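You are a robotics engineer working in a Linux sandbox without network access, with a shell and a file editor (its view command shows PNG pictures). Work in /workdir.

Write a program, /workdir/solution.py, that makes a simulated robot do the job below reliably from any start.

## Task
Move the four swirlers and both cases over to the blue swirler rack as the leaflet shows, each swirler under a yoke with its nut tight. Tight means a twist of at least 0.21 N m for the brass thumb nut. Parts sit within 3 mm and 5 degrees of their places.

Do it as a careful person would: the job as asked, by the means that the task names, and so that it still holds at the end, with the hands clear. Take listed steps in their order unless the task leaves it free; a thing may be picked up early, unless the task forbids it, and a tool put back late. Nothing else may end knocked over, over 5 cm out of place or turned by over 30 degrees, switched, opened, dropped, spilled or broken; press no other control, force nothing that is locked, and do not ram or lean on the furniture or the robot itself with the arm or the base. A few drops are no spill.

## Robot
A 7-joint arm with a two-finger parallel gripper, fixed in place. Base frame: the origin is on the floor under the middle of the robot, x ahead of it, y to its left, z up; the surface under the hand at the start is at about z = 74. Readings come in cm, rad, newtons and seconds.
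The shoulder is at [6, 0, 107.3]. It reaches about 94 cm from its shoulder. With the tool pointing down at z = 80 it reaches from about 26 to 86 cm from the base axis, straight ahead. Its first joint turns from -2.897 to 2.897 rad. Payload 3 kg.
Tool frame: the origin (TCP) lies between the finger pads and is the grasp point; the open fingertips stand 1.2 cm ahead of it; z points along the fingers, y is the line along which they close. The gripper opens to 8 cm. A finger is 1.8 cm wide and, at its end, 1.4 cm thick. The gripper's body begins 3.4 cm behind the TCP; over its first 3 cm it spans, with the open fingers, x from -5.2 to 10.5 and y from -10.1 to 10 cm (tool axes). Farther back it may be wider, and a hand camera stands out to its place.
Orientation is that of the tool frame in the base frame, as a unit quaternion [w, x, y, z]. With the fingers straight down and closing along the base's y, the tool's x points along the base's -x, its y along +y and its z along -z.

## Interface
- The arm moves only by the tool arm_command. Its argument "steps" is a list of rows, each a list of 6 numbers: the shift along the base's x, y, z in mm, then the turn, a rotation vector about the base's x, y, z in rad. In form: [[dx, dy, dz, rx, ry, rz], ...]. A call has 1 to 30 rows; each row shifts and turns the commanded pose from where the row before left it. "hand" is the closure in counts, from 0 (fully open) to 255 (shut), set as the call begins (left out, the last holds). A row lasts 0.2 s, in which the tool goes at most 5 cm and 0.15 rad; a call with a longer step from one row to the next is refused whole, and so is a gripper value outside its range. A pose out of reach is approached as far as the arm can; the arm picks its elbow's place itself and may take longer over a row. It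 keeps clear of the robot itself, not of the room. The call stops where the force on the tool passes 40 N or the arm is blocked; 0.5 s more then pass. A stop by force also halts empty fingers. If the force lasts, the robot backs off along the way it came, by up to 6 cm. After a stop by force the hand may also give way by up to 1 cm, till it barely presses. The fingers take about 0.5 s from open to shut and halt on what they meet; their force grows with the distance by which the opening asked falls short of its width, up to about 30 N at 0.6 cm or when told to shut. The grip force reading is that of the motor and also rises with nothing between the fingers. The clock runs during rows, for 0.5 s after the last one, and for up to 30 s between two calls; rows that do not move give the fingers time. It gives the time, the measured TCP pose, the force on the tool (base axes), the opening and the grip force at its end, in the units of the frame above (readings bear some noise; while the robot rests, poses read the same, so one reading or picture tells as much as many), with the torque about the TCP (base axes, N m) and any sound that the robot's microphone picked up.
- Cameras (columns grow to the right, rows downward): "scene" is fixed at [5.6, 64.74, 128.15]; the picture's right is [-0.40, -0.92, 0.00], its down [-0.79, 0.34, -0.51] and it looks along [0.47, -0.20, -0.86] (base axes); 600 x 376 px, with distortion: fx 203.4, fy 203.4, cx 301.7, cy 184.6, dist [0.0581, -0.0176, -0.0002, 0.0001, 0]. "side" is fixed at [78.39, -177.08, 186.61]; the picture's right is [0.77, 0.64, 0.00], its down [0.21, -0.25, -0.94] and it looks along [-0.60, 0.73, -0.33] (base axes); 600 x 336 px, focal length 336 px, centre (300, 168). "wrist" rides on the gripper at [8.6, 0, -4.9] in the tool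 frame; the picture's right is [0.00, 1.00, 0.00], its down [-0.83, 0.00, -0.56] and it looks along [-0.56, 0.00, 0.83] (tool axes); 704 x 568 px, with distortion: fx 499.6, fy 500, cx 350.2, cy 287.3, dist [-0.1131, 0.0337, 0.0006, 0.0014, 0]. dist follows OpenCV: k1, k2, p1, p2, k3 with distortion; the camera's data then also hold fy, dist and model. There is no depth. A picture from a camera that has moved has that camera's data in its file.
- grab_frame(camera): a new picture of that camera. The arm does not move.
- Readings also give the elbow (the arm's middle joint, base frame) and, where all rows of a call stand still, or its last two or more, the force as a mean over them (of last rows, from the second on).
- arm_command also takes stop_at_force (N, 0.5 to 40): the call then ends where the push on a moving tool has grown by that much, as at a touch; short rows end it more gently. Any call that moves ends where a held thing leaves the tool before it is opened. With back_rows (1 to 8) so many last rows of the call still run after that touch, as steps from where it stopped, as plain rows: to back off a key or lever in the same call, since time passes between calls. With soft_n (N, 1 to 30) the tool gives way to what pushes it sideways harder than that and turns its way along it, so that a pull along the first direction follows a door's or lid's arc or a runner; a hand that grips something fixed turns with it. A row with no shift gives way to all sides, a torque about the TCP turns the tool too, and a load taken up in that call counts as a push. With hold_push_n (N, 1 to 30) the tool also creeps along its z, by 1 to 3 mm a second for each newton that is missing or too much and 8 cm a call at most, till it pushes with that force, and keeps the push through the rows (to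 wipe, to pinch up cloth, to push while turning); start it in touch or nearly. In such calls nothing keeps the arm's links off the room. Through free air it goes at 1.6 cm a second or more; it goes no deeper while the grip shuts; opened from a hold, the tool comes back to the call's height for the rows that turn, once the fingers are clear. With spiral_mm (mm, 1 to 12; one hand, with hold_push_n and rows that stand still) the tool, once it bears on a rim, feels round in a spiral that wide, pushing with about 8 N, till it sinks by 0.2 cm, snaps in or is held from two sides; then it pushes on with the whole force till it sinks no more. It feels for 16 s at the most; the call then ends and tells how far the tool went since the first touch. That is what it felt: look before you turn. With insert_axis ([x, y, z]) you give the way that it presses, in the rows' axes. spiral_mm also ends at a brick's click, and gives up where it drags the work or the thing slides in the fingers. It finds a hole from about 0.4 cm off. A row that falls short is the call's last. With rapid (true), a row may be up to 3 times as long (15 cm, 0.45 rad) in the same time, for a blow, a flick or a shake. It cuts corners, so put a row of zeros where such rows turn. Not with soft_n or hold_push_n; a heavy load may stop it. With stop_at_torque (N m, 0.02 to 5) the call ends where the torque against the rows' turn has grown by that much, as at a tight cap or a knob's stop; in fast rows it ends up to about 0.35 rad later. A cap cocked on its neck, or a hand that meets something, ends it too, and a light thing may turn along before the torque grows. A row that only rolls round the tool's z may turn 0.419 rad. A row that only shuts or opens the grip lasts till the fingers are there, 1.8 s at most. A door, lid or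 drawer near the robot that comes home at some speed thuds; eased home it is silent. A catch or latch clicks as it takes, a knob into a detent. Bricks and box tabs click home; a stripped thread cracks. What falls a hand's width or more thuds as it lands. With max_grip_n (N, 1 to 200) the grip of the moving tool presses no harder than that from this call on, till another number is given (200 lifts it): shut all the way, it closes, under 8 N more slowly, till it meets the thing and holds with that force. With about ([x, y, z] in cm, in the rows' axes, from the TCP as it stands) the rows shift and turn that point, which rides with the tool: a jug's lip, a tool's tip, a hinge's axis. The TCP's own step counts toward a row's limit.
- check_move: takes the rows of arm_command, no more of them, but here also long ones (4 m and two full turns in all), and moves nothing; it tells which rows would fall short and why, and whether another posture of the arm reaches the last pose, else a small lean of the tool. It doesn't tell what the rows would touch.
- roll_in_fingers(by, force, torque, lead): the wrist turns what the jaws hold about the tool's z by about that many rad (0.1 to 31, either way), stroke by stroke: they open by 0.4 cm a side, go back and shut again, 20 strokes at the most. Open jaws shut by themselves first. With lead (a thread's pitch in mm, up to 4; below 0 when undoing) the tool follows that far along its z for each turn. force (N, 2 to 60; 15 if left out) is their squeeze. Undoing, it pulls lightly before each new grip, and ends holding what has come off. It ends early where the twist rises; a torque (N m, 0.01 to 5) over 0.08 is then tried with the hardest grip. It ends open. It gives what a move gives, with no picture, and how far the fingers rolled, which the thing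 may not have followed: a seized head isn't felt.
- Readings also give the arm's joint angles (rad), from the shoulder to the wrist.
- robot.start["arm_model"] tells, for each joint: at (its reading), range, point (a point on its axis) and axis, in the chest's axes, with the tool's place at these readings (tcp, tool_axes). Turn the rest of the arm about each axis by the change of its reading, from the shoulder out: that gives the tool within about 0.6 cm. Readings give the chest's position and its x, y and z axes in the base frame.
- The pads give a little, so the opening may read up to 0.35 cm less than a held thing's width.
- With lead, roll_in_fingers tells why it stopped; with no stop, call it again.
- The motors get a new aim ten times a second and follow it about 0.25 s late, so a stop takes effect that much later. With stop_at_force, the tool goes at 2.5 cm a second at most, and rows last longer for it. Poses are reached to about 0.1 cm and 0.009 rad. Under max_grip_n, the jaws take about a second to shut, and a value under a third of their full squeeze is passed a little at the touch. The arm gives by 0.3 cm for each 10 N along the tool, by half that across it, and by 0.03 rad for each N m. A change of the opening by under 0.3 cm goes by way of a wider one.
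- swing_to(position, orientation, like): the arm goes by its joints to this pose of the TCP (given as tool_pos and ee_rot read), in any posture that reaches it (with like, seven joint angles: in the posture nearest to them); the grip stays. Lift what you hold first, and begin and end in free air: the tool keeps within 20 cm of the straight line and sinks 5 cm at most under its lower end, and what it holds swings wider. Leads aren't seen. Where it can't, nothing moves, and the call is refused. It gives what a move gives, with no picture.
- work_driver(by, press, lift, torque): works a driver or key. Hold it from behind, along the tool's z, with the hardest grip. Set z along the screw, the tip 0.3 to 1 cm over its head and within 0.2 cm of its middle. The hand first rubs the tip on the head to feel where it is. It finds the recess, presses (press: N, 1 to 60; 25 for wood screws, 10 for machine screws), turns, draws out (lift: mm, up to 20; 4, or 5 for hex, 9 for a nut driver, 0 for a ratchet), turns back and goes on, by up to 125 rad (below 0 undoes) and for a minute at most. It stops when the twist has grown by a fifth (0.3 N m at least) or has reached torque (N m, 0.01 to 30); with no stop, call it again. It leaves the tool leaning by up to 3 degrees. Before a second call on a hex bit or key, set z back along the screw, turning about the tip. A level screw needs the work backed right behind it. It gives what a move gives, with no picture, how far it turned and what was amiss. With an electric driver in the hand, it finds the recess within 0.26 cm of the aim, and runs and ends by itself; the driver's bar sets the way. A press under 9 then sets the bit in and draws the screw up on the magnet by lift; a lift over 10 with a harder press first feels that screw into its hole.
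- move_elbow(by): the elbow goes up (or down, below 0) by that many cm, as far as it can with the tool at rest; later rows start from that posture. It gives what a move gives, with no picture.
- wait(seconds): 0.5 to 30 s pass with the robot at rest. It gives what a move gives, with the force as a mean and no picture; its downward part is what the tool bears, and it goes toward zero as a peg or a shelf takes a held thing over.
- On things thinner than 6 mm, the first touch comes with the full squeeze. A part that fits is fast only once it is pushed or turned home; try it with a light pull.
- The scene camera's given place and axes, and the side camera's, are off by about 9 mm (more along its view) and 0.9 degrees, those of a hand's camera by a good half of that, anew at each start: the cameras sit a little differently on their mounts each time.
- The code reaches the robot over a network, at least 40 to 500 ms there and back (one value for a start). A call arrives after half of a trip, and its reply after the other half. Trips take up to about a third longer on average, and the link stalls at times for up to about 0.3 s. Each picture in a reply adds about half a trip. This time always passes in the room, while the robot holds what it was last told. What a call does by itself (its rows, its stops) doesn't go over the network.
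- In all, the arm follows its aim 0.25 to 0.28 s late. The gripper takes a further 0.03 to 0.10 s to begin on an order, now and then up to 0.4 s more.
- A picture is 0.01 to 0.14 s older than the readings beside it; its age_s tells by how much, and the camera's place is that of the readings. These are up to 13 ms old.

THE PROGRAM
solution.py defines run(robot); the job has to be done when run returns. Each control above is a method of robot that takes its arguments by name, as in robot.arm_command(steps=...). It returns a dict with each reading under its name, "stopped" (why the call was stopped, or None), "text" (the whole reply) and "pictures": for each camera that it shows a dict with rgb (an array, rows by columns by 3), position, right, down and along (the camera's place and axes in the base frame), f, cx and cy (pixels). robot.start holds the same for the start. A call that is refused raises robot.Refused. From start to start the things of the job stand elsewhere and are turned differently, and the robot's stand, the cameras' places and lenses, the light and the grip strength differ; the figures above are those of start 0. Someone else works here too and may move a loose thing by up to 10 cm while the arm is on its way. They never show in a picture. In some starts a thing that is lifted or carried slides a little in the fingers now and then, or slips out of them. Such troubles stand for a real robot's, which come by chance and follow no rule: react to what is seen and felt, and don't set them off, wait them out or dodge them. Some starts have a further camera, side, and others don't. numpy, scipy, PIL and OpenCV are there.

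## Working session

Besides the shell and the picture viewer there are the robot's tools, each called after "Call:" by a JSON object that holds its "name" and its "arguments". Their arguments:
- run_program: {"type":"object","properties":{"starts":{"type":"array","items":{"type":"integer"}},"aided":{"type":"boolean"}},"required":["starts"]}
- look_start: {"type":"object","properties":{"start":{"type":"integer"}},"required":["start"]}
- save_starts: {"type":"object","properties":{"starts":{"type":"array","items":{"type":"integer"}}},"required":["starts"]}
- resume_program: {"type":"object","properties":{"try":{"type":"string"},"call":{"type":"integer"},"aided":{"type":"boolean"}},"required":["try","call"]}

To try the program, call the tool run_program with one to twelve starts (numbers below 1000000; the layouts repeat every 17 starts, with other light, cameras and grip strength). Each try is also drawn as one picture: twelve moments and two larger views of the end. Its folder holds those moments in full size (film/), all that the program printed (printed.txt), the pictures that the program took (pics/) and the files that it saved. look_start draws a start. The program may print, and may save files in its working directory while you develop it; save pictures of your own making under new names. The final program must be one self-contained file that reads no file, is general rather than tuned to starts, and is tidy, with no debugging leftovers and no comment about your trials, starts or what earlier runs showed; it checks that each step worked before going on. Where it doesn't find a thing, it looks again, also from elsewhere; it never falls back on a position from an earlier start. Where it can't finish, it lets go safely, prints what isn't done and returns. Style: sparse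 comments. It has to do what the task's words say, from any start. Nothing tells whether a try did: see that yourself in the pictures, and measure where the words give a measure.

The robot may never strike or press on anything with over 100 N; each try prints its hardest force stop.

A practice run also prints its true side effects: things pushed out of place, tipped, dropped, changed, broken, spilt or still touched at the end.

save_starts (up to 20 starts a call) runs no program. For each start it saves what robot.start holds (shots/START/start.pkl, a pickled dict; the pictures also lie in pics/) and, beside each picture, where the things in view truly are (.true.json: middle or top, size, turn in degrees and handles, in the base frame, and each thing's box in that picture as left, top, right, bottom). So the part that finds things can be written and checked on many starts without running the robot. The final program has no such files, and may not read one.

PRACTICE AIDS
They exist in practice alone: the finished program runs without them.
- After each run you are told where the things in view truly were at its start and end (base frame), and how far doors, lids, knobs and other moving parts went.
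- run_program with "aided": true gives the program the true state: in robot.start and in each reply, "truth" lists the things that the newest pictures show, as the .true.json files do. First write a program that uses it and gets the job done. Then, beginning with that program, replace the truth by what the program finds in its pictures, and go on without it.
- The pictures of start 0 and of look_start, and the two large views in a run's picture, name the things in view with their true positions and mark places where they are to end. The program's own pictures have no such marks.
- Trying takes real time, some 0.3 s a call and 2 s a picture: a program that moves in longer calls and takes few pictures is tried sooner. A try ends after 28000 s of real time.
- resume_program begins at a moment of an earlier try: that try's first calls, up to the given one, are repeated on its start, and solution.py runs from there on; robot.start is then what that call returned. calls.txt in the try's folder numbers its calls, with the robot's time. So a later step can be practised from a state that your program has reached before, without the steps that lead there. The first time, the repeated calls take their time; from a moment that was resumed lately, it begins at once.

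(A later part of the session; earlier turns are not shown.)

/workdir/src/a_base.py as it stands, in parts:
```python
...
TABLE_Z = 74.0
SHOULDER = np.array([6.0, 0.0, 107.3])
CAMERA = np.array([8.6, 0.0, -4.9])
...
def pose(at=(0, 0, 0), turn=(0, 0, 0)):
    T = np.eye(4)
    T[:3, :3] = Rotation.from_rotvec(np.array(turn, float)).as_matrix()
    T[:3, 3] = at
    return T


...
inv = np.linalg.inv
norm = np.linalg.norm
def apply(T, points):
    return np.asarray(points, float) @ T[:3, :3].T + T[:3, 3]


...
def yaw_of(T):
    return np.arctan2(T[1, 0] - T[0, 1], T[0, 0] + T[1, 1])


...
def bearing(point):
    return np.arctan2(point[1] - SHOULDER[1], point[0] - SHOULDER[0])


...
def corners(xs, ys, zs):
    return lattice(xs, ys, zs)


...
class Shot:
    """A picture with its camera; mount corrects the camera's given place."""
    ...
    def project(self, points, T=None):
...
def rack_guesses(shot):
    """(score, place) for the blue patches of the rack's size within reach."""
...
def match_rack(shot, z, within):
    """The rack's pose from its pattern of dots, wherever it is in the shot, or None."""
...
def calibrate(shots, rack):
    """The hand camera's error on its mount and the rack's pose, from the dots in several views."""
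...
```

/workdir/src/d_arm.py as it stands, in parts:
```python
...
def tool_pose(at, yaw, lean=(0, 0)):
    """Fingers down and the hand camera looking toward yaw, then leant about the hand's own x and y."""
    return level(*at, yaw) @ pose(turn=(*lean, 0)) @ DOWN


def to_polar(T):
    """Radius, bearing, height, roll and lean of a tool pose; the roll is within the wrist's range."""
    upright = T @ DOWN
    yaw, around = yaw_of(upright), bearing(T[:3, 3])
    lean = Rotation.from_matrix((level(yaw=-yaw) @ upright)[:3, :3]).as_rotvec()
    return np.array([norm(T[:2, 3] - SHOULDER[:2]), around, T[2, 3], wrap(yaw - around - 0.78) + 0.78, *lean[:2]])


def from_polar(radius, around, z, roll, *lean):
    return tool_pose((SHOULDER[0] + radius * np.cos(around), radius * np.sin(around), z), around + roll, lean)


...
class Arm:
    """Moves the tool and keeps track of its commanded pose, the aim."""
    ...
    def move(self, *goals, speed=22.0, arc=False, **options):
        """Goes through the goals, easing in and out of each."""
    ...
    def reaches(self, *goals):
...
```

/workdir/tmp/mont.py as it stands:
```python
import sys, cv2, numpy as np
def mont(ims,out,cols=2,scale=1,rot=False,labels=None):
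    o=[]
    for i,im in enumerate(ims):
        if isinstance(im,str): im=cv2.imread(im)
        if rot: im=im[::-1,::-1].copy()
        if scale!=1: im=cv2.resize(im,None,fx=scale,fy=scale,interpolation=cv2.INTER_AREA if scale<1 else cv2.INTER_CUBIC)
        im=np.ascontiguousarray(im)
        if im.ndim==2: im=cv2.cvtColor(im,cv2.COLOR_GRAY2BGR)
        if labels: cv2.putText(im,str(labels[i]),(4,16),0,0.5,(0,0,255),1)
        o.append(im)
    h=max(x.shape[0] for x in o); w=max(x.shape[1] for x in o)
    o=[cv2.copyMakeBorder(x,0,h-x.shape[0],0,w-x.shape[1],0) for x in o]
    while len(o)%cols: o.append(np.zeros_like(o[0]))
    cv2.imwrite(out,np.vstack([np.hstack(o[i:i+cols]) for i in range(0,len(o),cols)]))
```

View /workdir/tmp/layouts.png

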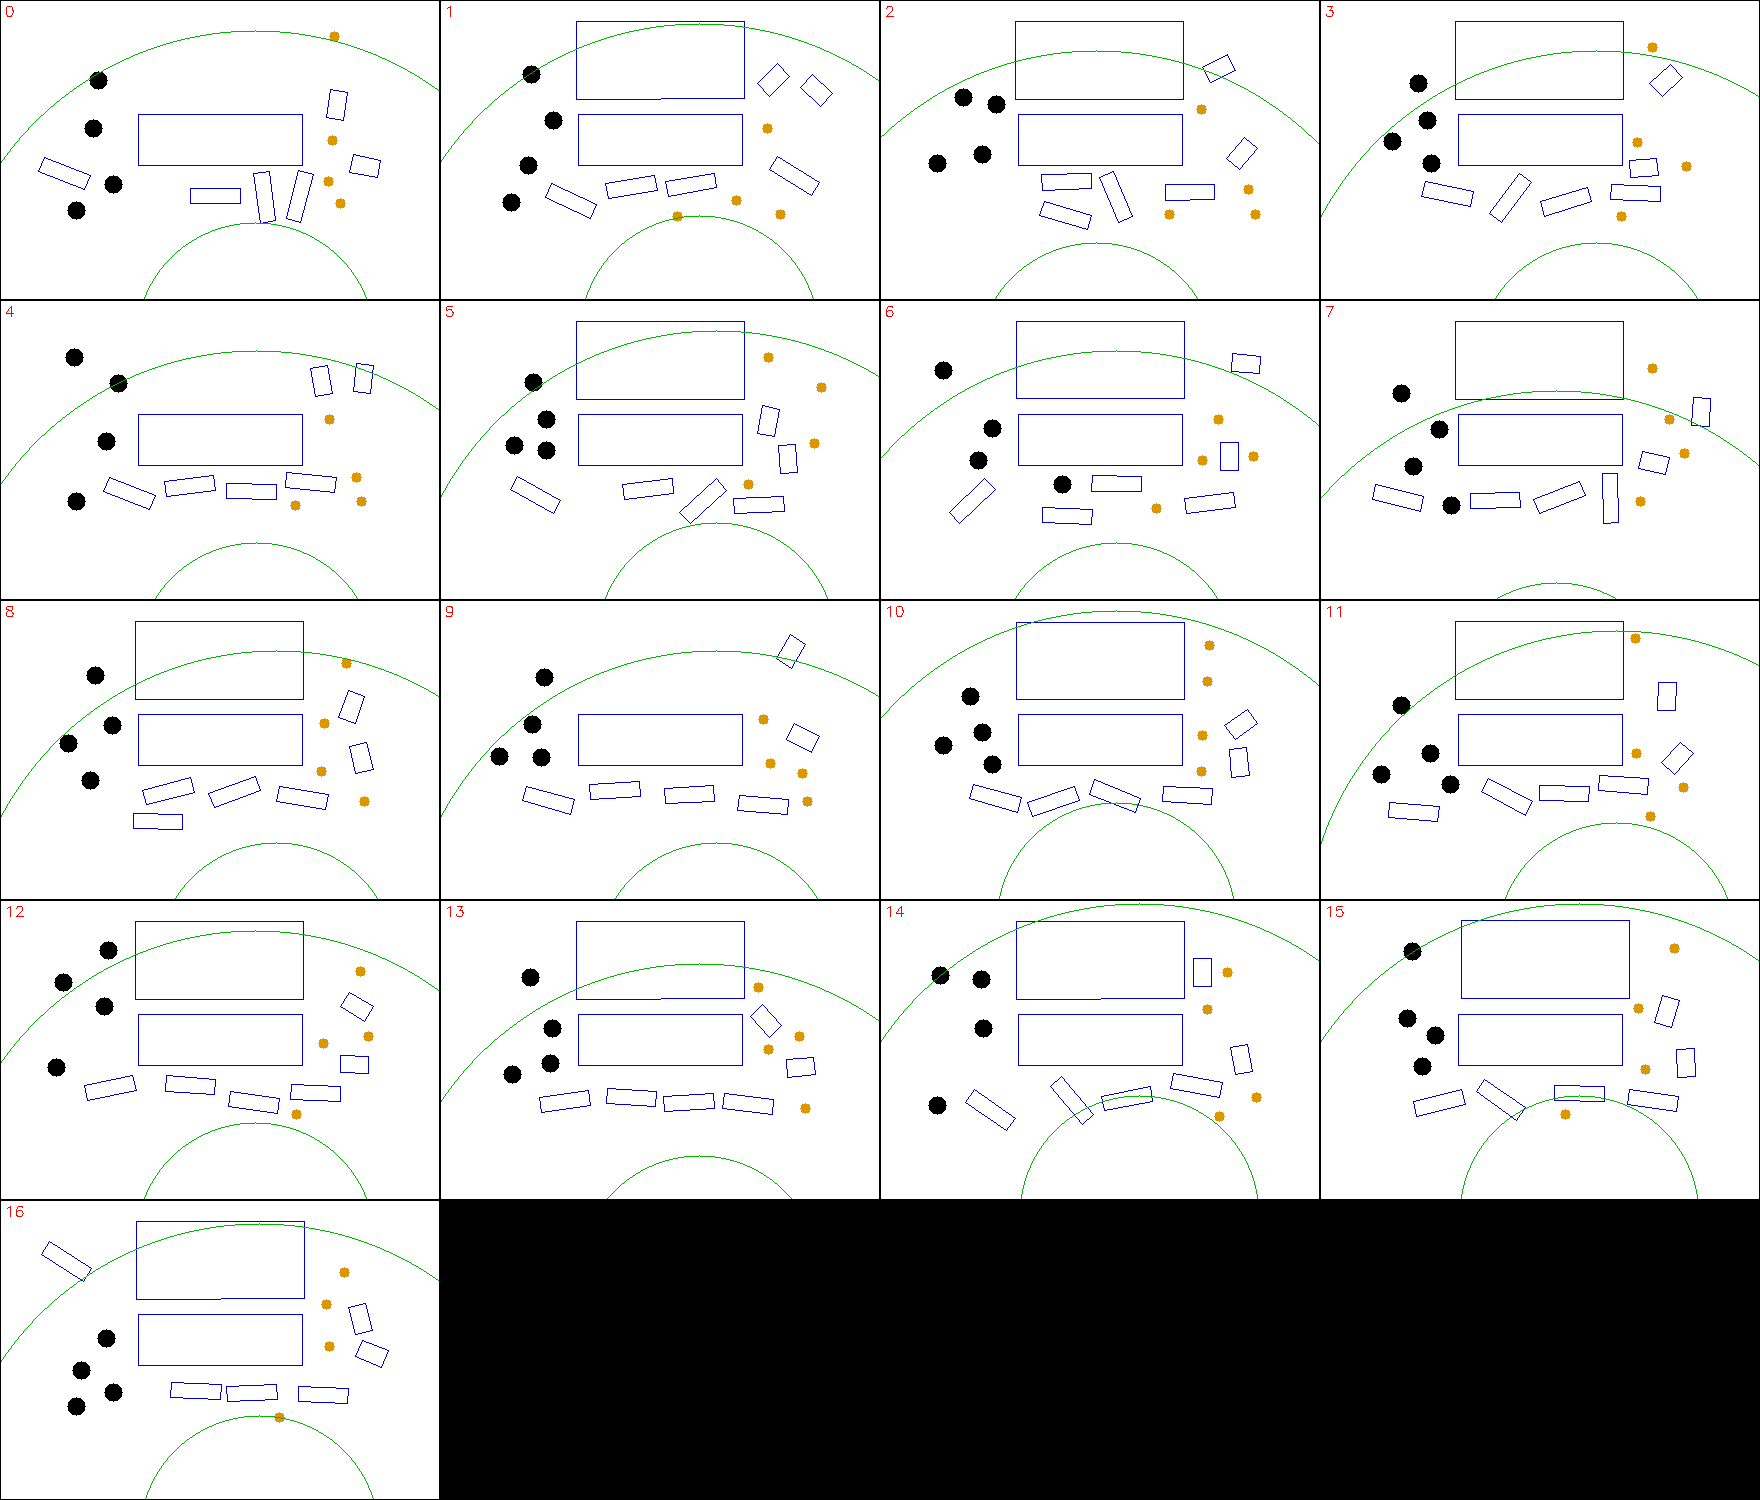

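View /workdir/tmp/b.png

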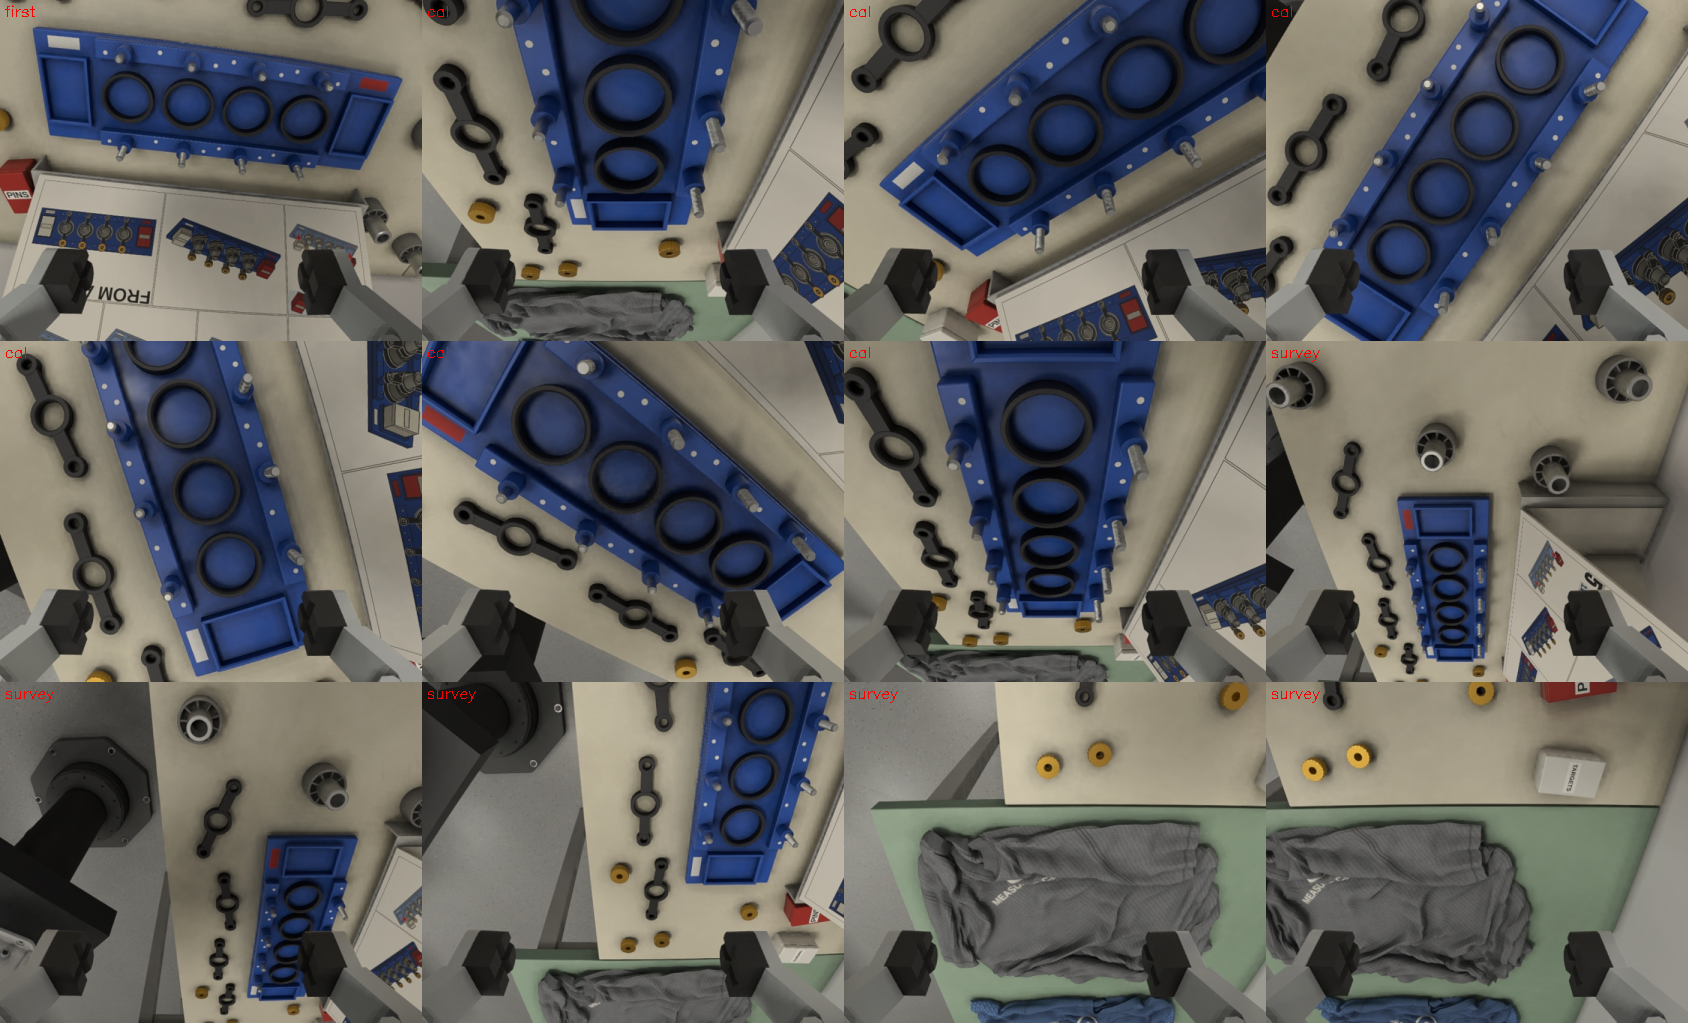

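```bash
cd /workdir && cat > tmp/run_hand.py <<'E'

import pickle
def run(robot):
    arm=Arm(robot); log=[]
    sc=Shot(robot.start['pictures']['scene'])
    def snap(tag):
        f=robot.grab_frame(camera='scene')
        log.append(dict(tag=tag,pic=f['pictures']['scene'],tool=arm.tool,opening=arm.opening,q=arm.reading['joint angles']))
    def go(*g,**k):
        if not arm.reaches(*g): print('no reach'); return False
        s=arm.move(*g,**k)
        if s: print('STOP',s)
        return True
    try:
        at=np.array([22,42,108.])
        b=bearing(at)
        go(tool_pose(at,b),arc=True); snap('down')
        for roll,lean in [(0,(0,-1.2)),(0,(0,-.6)),(np.pi/2,(-.6,0)),(np.pi/2,(-1.2,0)),(np.pi,(0,1.2)),(np.pi,(0,.6))]:
            if go(tool_pose(at,b+roll,lean)): snap(str((roll,lean)))
    finally:
        pickle.dump(log,open('log.pkl','wb'))
E
cat src/a_base.py src/d_arm.py tmp/run_hand.py > solution.py; python3 - <<'E'
import pickle
for s in (0,4,12,16):
    d=pickle.load(open(f'/workdir/shots/{s}/start.pkl','rb')); p=d['pictures']['scene']; print(s,p['position'],p['along'],p['f'],p['rgb'].shape, d['pictures']['wrist']['rgb'].shape, d['pictures']['wrist']['f'])
print(d['arm_model'])
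E
```

```text
0 [  5.6   64.74 128.15] [ 0.468  -0.2032 -0.8601] 203.4 (376, 600, 3) (568, 704, 3) 499.6
4 [ 39.92 -64.01 144.45] [-0.0597  0.7744 -0.6299] 287.2 (376, 600, 3) (568, 704, 3) 499.6
12 [  5.12  49.79 143.99] [ 0.0939 -0.1663 -0.9816] 295.5 (376, 600, 3) (568, 704, 3) 499.6
16 [  5.82  49.47 128.43] [ 0.6394 -0.4209 -0.6434] 274.7 (376, 600, 3) (568, 704, 3) 499.6
{'at': [-0.05829, -0.22113, -0.03037, 2.43159, -0.0082, 0.93113, -0.0829], 'range': [[-2.86234, 2.86234], [-1.72788, 1.72788], [-2.86234, 2.86234], [0.10472, 3.03687], [-2.86234, 2.86234], [-0.57596, 3.12414], [-3.64774, 2.07694]], 'point': [[6.0, 0.0, 0.0], [6.0, 0.0, 0.0], [-0.92, 0.4, 30.83], [7.1, -0.31, 32.64], [42.7, -3.34, 16.33], [42.7, -3.34, 16.33], [51.47, -4.07, 5.63]], 'axis': [[0.0, 0.0, 1.0], [0.0582, 0.9983, 0.0], [-0.219, 0.0128, 0.9757], [0.0877, 0.9961, 0.0066], [0.7995, -0.0664, -0.597], [0.0828, 0.9966, 0.0], [-0.0001, 0.0, -1.0]], 'slides': [False, False, False, False, False, False, False], 'tcp': [51.47, -4.07, -4.37], 'tool_axes': [[-1.0, 0.0, 0.0001], [0.0, 1.0, 0.0], [-0.0001, 0.0, -1.0]]}
```

Call:
{"name": "run_program", "arguments": {"starts": [0], "aided": true}}

```text
start 0: the program ran to its end; ended at 27 s after 21 calls; force stops 0; side effects: none; picture: runs/011_start0/film.png
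truly, at the start (base frame, cm): small swirler middle [15.0, 66.4, 77.1], turned -44.0 degrees; neck yoke middle [2.0, 63.6, 74.5], turned 23.0 degrees; small swirler middle [-2.4, 55.1, 77.1], turned -164.0 degrees; neck yoke middle [24.7, 32.9, 74.5], turned 45.0 degrees; small swirler middle [24.3, 74.1, 77.1], turned 8.0 degrees; neck yoke middle [33.2, 24.0, 74.5], turned 143.0 degrees; small swirler middle [8.7, 53.0, 77.1], turned 69.0 degrees; neck yoke middle [39.5, 18.0, 74.5], turned 120.0 degrees; pin case middle [56.4, 11.8, 75.9], turned -146.0 degrees; target case middle [62.3, 27.6, 75.9], turned -54.0 degrees; brass thumb nut middle [74.0, 40.1, 74.8], turned 40.0 degrees; brass thumb nut middle [47.2, 15.6, 74.8], turned -101.0 degrees; brass thumb nut middle [55.2, 22.1, 74.8], turned -78.0 degrees; brass thumb nut middle [45.5, 9.7, 74.8], turned 103.0 degrees; grey t-shirt middle [69.9, -8.9, 75.1], its own corners (two of the hem, then the upper outer ends) [[84.2, -21.1, 74.2], [94.5, 3.8, 74.2], [70.2, 11.2, 74.1], [60.6, -30.1, 74.1]], the middle of its top edge [48.9, -8.8, 74.9], 45% lying open
truly, at the end (base frame, cm): small swirler middle [15.0, 66.4, 77.1], turned -44.0 degrees; neck yoke middle [2.0, 63.6, 74.5], turned 23.0 degrees; small swirler middle [-2.4, 55.1, 77.1], turned -164.0 degrees; neck yoke middle [24.7, 32.9, 74.5], turned 45.0 degrees; small swirler middle [24.3, 74.1, 77.1], turned 8.0 degrees; neck yoke middle [33.2, 24.0, 74.5], turned 143.0 degrees; small swirler middle [8.7, 53.0, 77.1], turned 69.0 degrees; neck yoke middle [39.5, 18.0, 74.5], turned 120.0 degrees; pin case middle [56.4, 11.8, 75.9], turned -146.0 degrees; target case middle [62.3, 27.6, 75.9], turned -54.0 degrees; brass thumb nut middle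 [47.2, 15.6, 74.8], turned -101.0 degrees; brass thumb nut middle [55.2, 22.1, 74.8], turned -78.0 degrees; brass thumb nut middle [45.5, 9.7, 74.8], turned 103.0 degrees; blue swirler rack middle [35.4, 42.1, 77.4], turned -45.0 degrees; leaflet middle [49.4, 56.2, 91.3], turned -45.0 degrees
```

```bash
cd /workdir && cat > tmp/lib.py <<'E'
import sys,glob,pickle
sys.path.insert(0,'/workdir/tmp')
from mont import mont
for _f in sorted(glob.glob('/workdir/src/[a-z]_*.py')): exec(compile(open(_f).read(),_f,'exec'))
np.set_printoptions(precision=3,suppress=True,linewidth=170)
def bgr(shot): return np.ascontiguousarray(shot.rgb[...,::-1]).astype(np.uint8)
E
python3 - <<'E'
exec(open('/workdir/tmp/lib.py').read())
L=pickle.load(open('runs/011_start0/log.pkl','rb'))
ims=[]
for l in L:
    s=Shot(l['pic']); c=s.project(apply(l['tool'],(0,0,-8))).astype(int)
    im=cv2.resize(cv2.getRectSubPix(bgr(s),(240,220),tuple(c.astype(float))),None,fx=2,fy=2,interpolation=cv2.INTER_CUBIC)
    ims.append(im); print(l['tag'],apply(inv(l['tool']),s.T[:3,3]))
mont(ims,'tmp/a.png',cols=4,labels=[l['tag'] for l in L])
E
```

```text
down [-15.379  23.331 -20.083]
(0, (0, -1.2)) [-24.389  23.32    7.034]
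(0, (0, -0.6)) [-24.044  23.459  -7.801]
(1.5707963267948966, (-0.6, 0)) [-23.349 -24.177  -7.831]
(1.5707963267948966, (-1.2, 0)) [-23.443 -24.302   7.159]
(3.141592653589793, (0, 1.2)) [ 24.308 -23.484   6.9  ]
(3.141592653589793, (0, 0.6)) [ 24.006 -23.496  -7.997]
```

View /workdir/tmp/a.png

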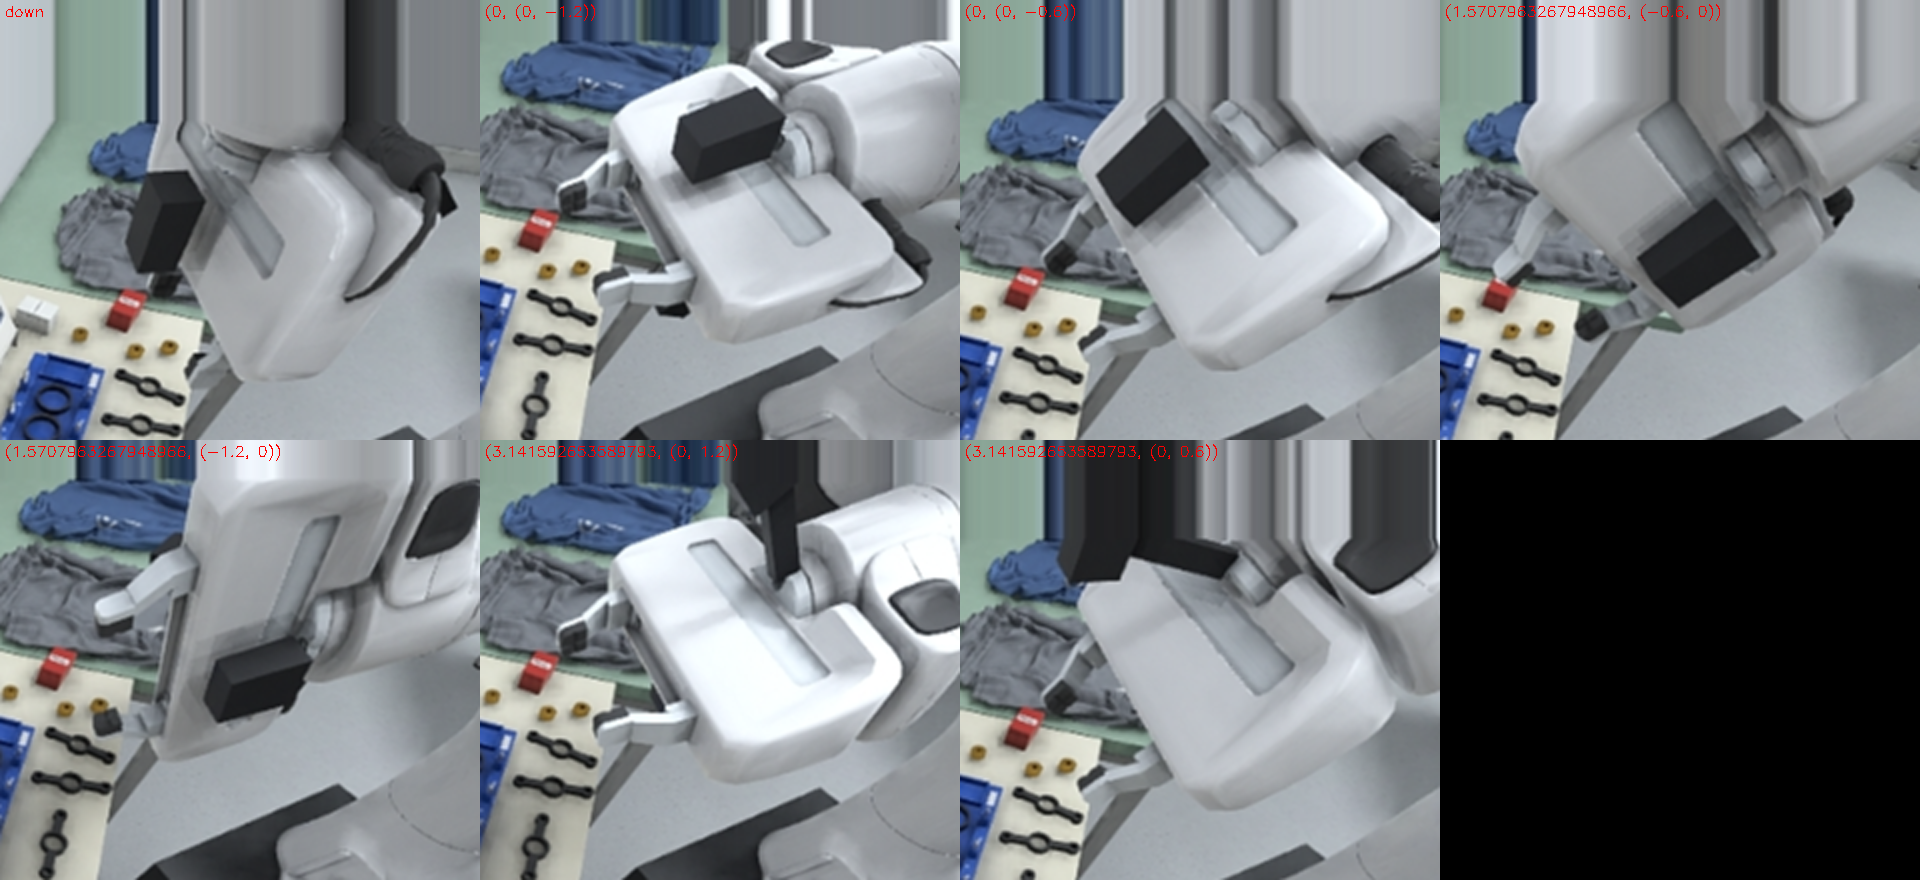

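```bash
cd /workdir && cat > tmp/hand.py <<'E'
exec(open('/workdir/tmp/lib.py').read())
L=pickle.load(open('runs/011_start0/log.pkl','rb'))
S=[Shot(l['pic']) for l in L]
C=[s.project(apply(l['tool'],(0,0,-8))).astype(int) for s,l in zip(S,L)]
def px(i,x,y):
    x-=480*(i%4); y-=440*(i//4)
    return C[i]+(np.array([x,y])+.5)/2-.5-[119.5,109.5]
obs={'tipA':[(1,560,195),(2,1049,267),(3,1582,333),(4,97,722),(5,598,724),(6,1084,786)],
     'tipB':[(1,598,290),(2,1083,348),(3,1499,278),(4,102,617),(5,561,640),(6,1048,703)]}
def f(x):
    r=[]
    for k,o in obs.items():
        for i,a,b in o:
            r+=list(S[i].project(apply(L[i]['tool'],(0,-4.6 if k=='tipA' else 4.6,1.2)),S[i].given@pose(x[:3],x[3:]))-px(i,a,b))
    return np.r_[r,x[:3]/1,x[3:]/.016]
x=least_squares(f,np.zeros(6)).x; print(x,f(x))
for s in S: s.T=s.given@pose(x[:3],x[3:])
def box(im,i,xs,ys,zs,col,T=np.eye(4)):
    P=corners(xs,ys,zs); uv=((S[i].project(apply(L[i]['tool']@T,P))-C[i]+[120,110])*3-.5)
    for a,b in itertools.combinations(range(8),2):
        if (P[a]!=P[b]).sum()==1: cv2.line(im,tuple(uv[a].astype(int)),tuple(uv[b].astype(int)),col,1)
ims=[]
for i in (1,3,4,5,6,0):
    im=cv2.resize(cv2.getRectSubPix(bgr(S[i]),(240,220),tuple(C[i].astype(float))),None,fx=3,fy=3,interpolation=cv2.INTER_CUBIC)
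    box(im,i,(-2,2),(-10.1,10.1),(-3.4,-12.5),(0,200,0))
    box(im,i,(-5.2,-3),(-1.2,1.2),(-3.8,-7.6),(0,0,255))
    box(im,i,(7,10.5),(-1.3,1.3),(-3.8,-8),(255,0,0))
    ims.append(im[40:600,60:])
mont(ims,'tmp/a.png',cols=3)
E
python3 tmp/hand.py
```

```text
[-14.327 -14.26  -13.156  -0.359   0.124   0.231] [  1.346   5.098   0.629  -0.586 -29.725 -16.633   3.804 -31.065  -1.76   -0.304  -1.216  -2.051  -1.706  -3.697  -0.382  -3.089  32.293  15.292  -5.205  41.325   0.801
   2.988   1.02    1.398 -14.327 -14.26  -13.156 -22.468   7.771  14.467]
```

View /workdir/tmp/a.png

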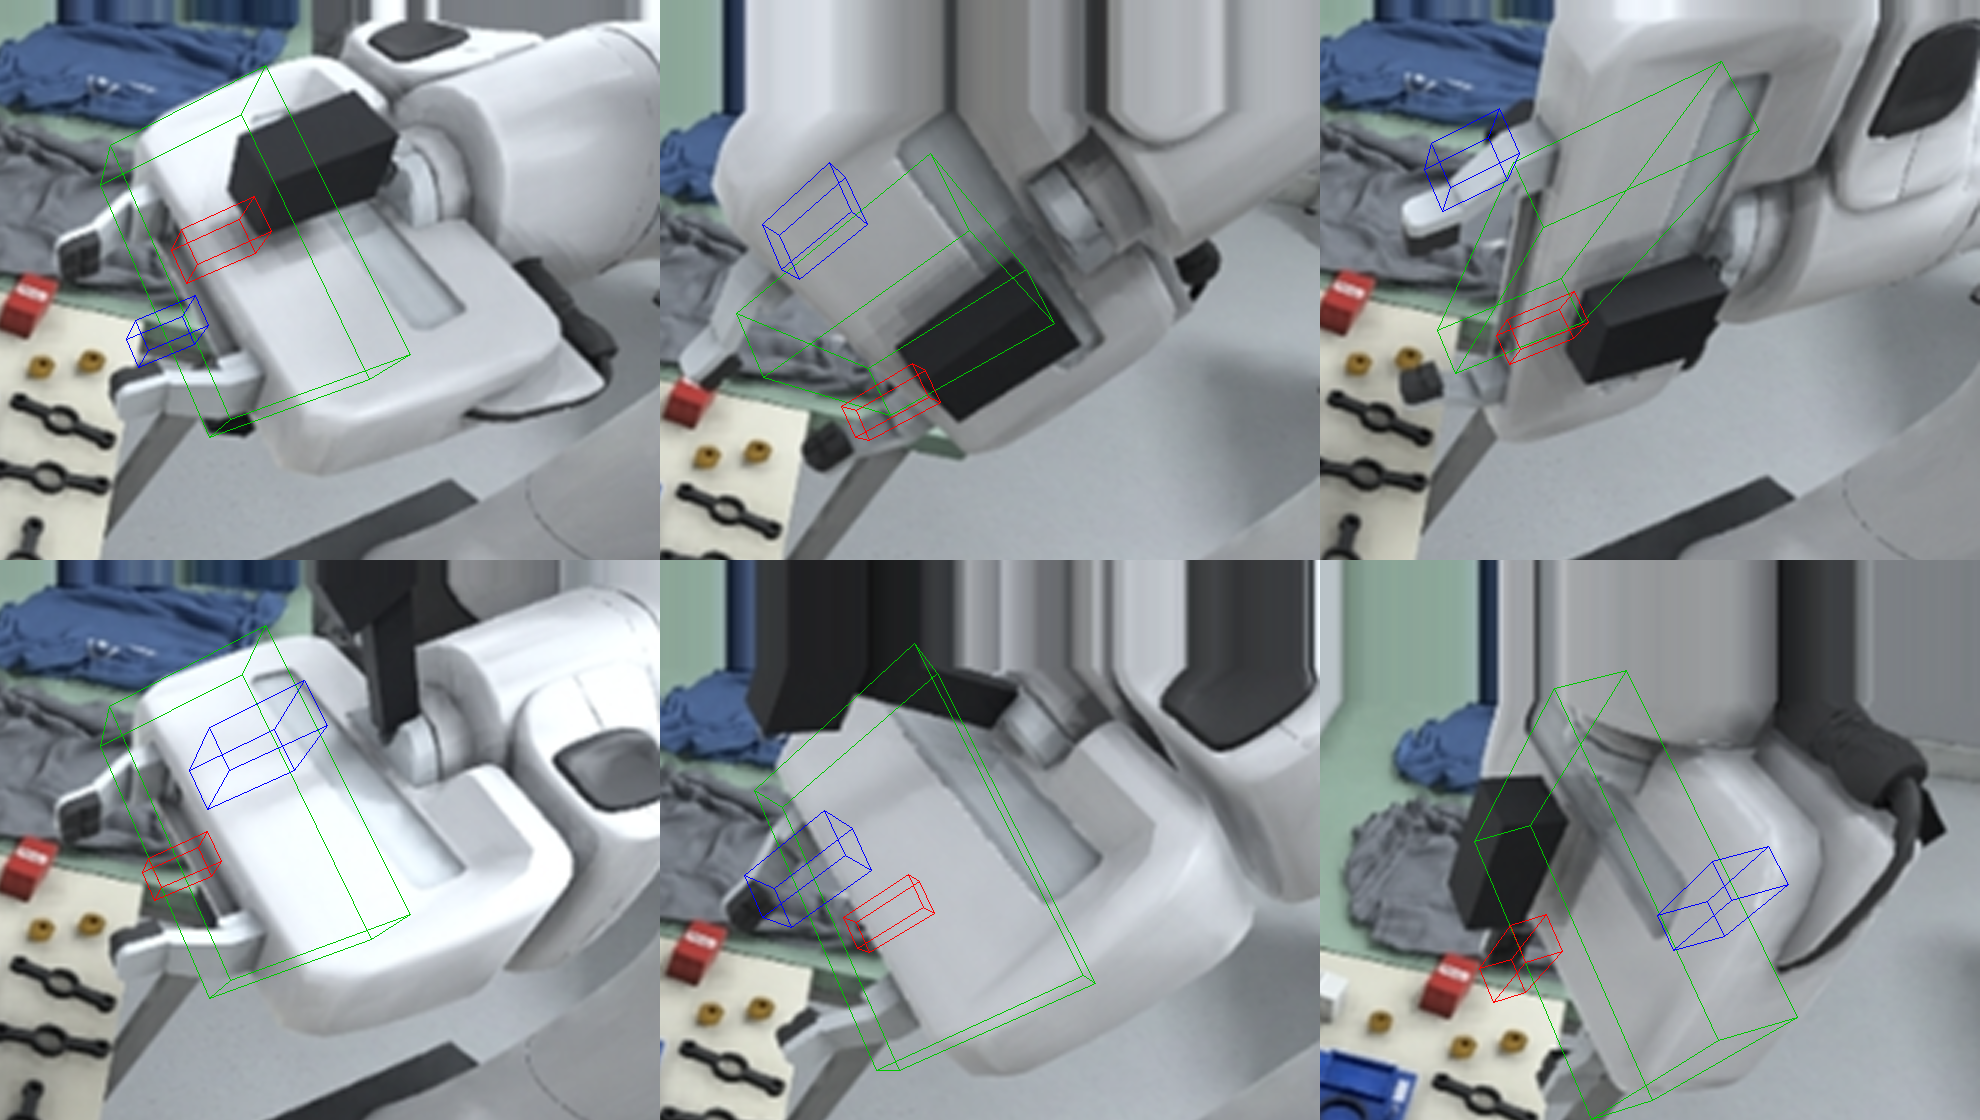

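View /workdir/runs/011_start0/film.png

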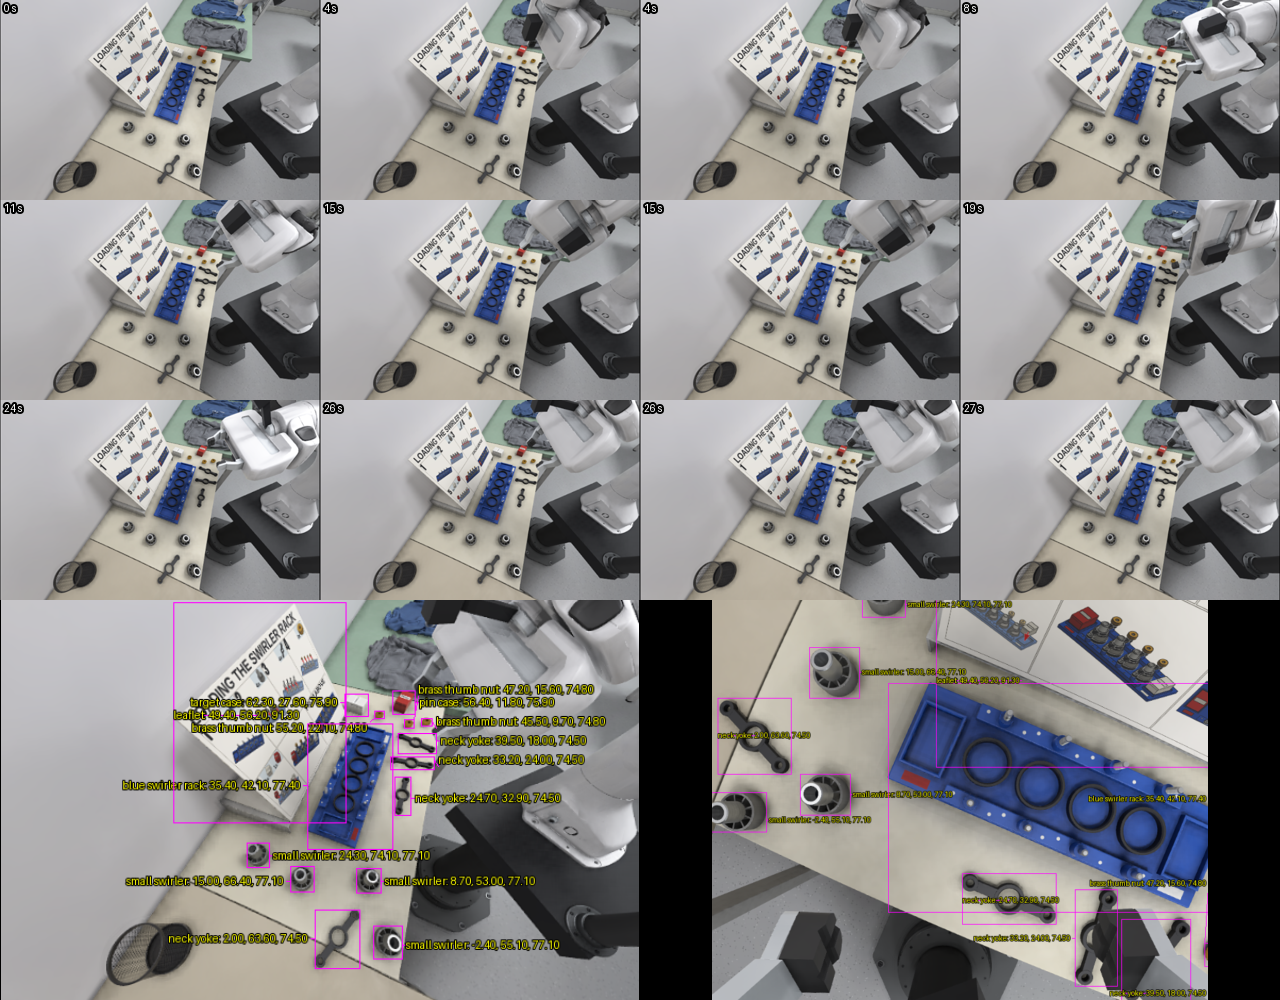

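```bash
cd /workdir && sed -i "s/-4.6 if k=='tipA' else 4.6/-4.6 if (k=='tipA')!=(i in (3,4)) else 4.6/" tmp/hand.py && sed -i "s/mont(ims,'tmp\/a.png',cols=3)/mont(ims,'tmp\/a.png',cols=3,scale=.75)/" tmp/hand.py && python3 tmp/hand.py
```

```text
[-0.221  1.423  0.492 -0.007 -0.01   0.01 ] [ 0.042  1.807  0.265 -1.619 -0.587 -1.311 -0.855  0.94  -0.957  0.987  0.677  2.053 -0.866 -2.013  1.66   0.864  2.352 -2.091 -1.893  0.522 -0.485 -0.476  0.664  0.497
 -0.221  1.423  0.492 -0.466 -0.652  0.629]
```

View /workdir/tmp/a.png

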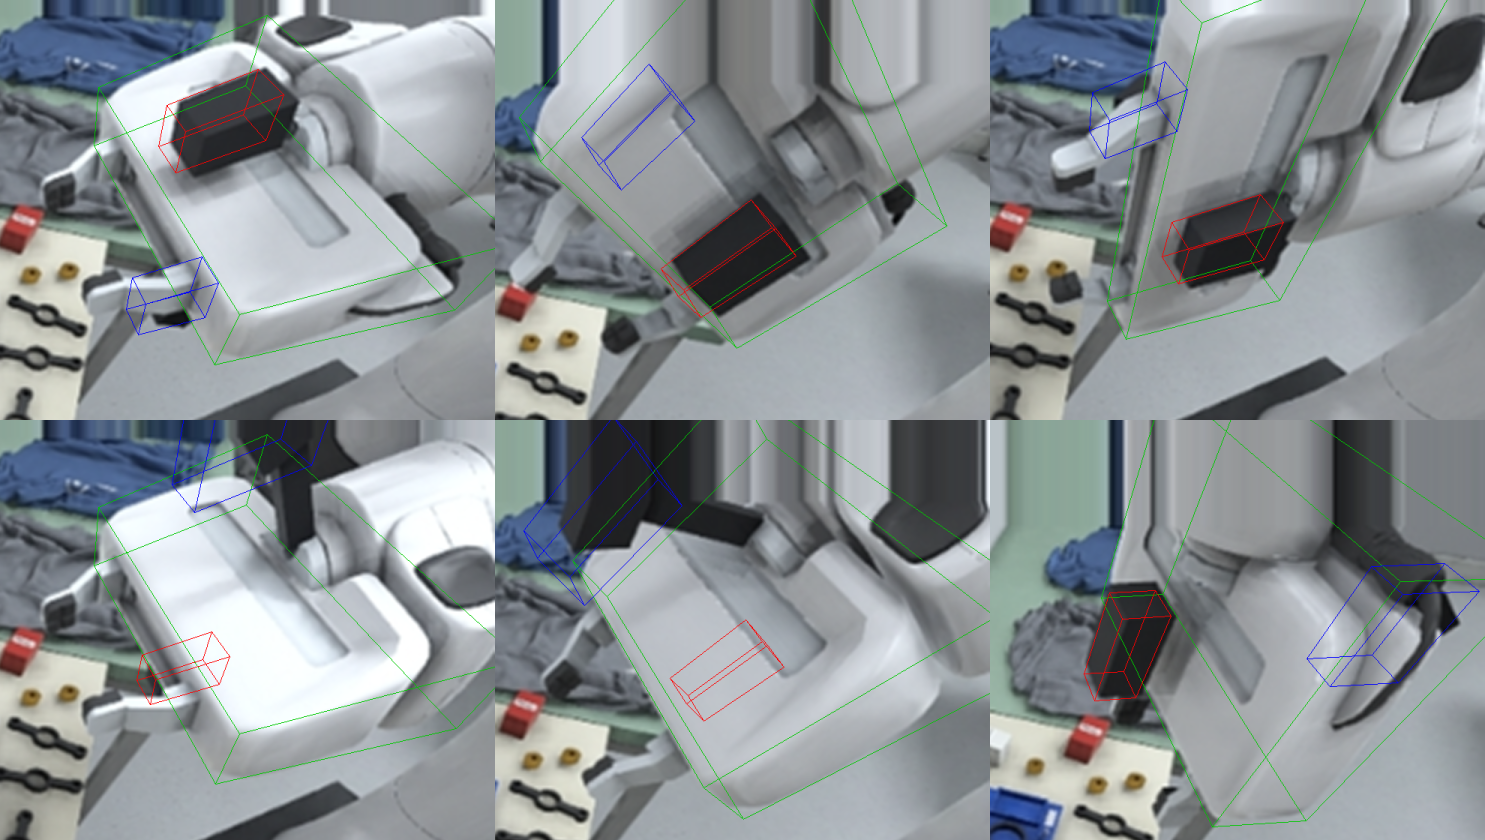

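```bash
cd /workdir && cat > tmp/run_survey.py <<'E'

import pickle
def run(robot):
    arm=Arm(robot); log=[]
    def snap(tag,mount=np.eye(4)):
        f=robot.grab_frame(camera='wrist')
        log.append(dict(tag=tag,pic=f['pictures']['wrist'],truth=f.get('truth'),tool=arm.tool,opening=arm.opening,q=arm.reading['joint angles'],elbow=arm.reading['elbow']))
        return Shot(f['pictures']['wrist'],mount,arm.tool,arm.opening)
    def go(*g,**k):
        s=arm.move(*g,**k)
        if s: print('STOP',s)
    g=sorted([x for p in robot.start['pictures'].values() for x in rack_guesses(Shot(p))],key=lambda x:-x[0])
    place=g[0][1]
    go(from_polar(np.clip(norm(place[:2]-SHOULDER[:2])-7,32,52),bearing(place),102,0,0,0),arc=True)
    shots=[snap('first')]; rack=match_rack(shots[0],TABLE_Z,0.6)
    for x,yaw,pitch,d in [(9,0,-.25,21),(6,0.8,0,22),(-3,.5,.45,24),(3,-.3,.45,24),(-6,-.8,.1,22),(-9,0,-.25,21)]:
        T=tool_pose((0,0,0),yaw_of(rack)+np.pi/2+yaw,(0,pitch))
        T[:3,3]=apply(rack,(x*0.7,0,2.75))-apply(T,CAMERA+d*np.array([-.5,0,.866]))
        go(T); shots.append(snap('cal'))
    try:
        mount,rack=calibrate(shots,rack)
        for u,v,lean in [(-35,3,0),(-33,-9,.3),(0,-10,.3),(29,-9,.3),(33,3,0)]:
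            p=to_polar(tool_pose(apply(rack,(u,v,29)),yaw_of(rack)+np.pi/2,(0,lean))); p[0]=min(p[0],74-20*lean)
            go(from_polar(*p)); snap('survey',mount)
        for l in log: l.update(mount=mount,rack=rack)
    finally:
        pickle.dump(log,open('log.pkl','wb'))
E
cat src/a_base.py src/d_arm.py tmp/run_survey.py > solution.py
python3 - <<'E'
exec(open('/workdir/tmp/lib.py').read())
for x,yaw,pitch,d in [(9,0,-.25,21),(6,0.8,0,22),(-3,.5,.45,24),(3,-.3,.45,24),(-6,-.8,.1,22),(-9,0,-.25,21)]:
    T=tool_pose((0,0,0),np.pi/2+yaw,(0,pitch))
    T[:3,3]=np.array((x*0.7,0,2.75))-apply(T,CAMERA+d*np.array([-.5,0,.866]))
    P=apply(T,np.r_[corners((-2,2),(-10,10),(-3.4,-12)),corners((-1,1),(-5.4,5.4),(1.2,))])
    print(T[:3,3],((P[:,1]-10.25)*-.809+(P[:,2]-4)*.588).min())
E
```

```text
[ 6.3   -5.128 15.153] 17.436441489445485
[ 5.922 -1.672 16.902] 12.299869515767606
[-3.945  3.376 18.532] 9.186830920416966
[ 3.237  3.676 18.532] 10.226300205127293
[-4.9   -0.679 17.071] 11.283018679679957
[-6.3   -5.128 15.153] 17.436441489445485
```

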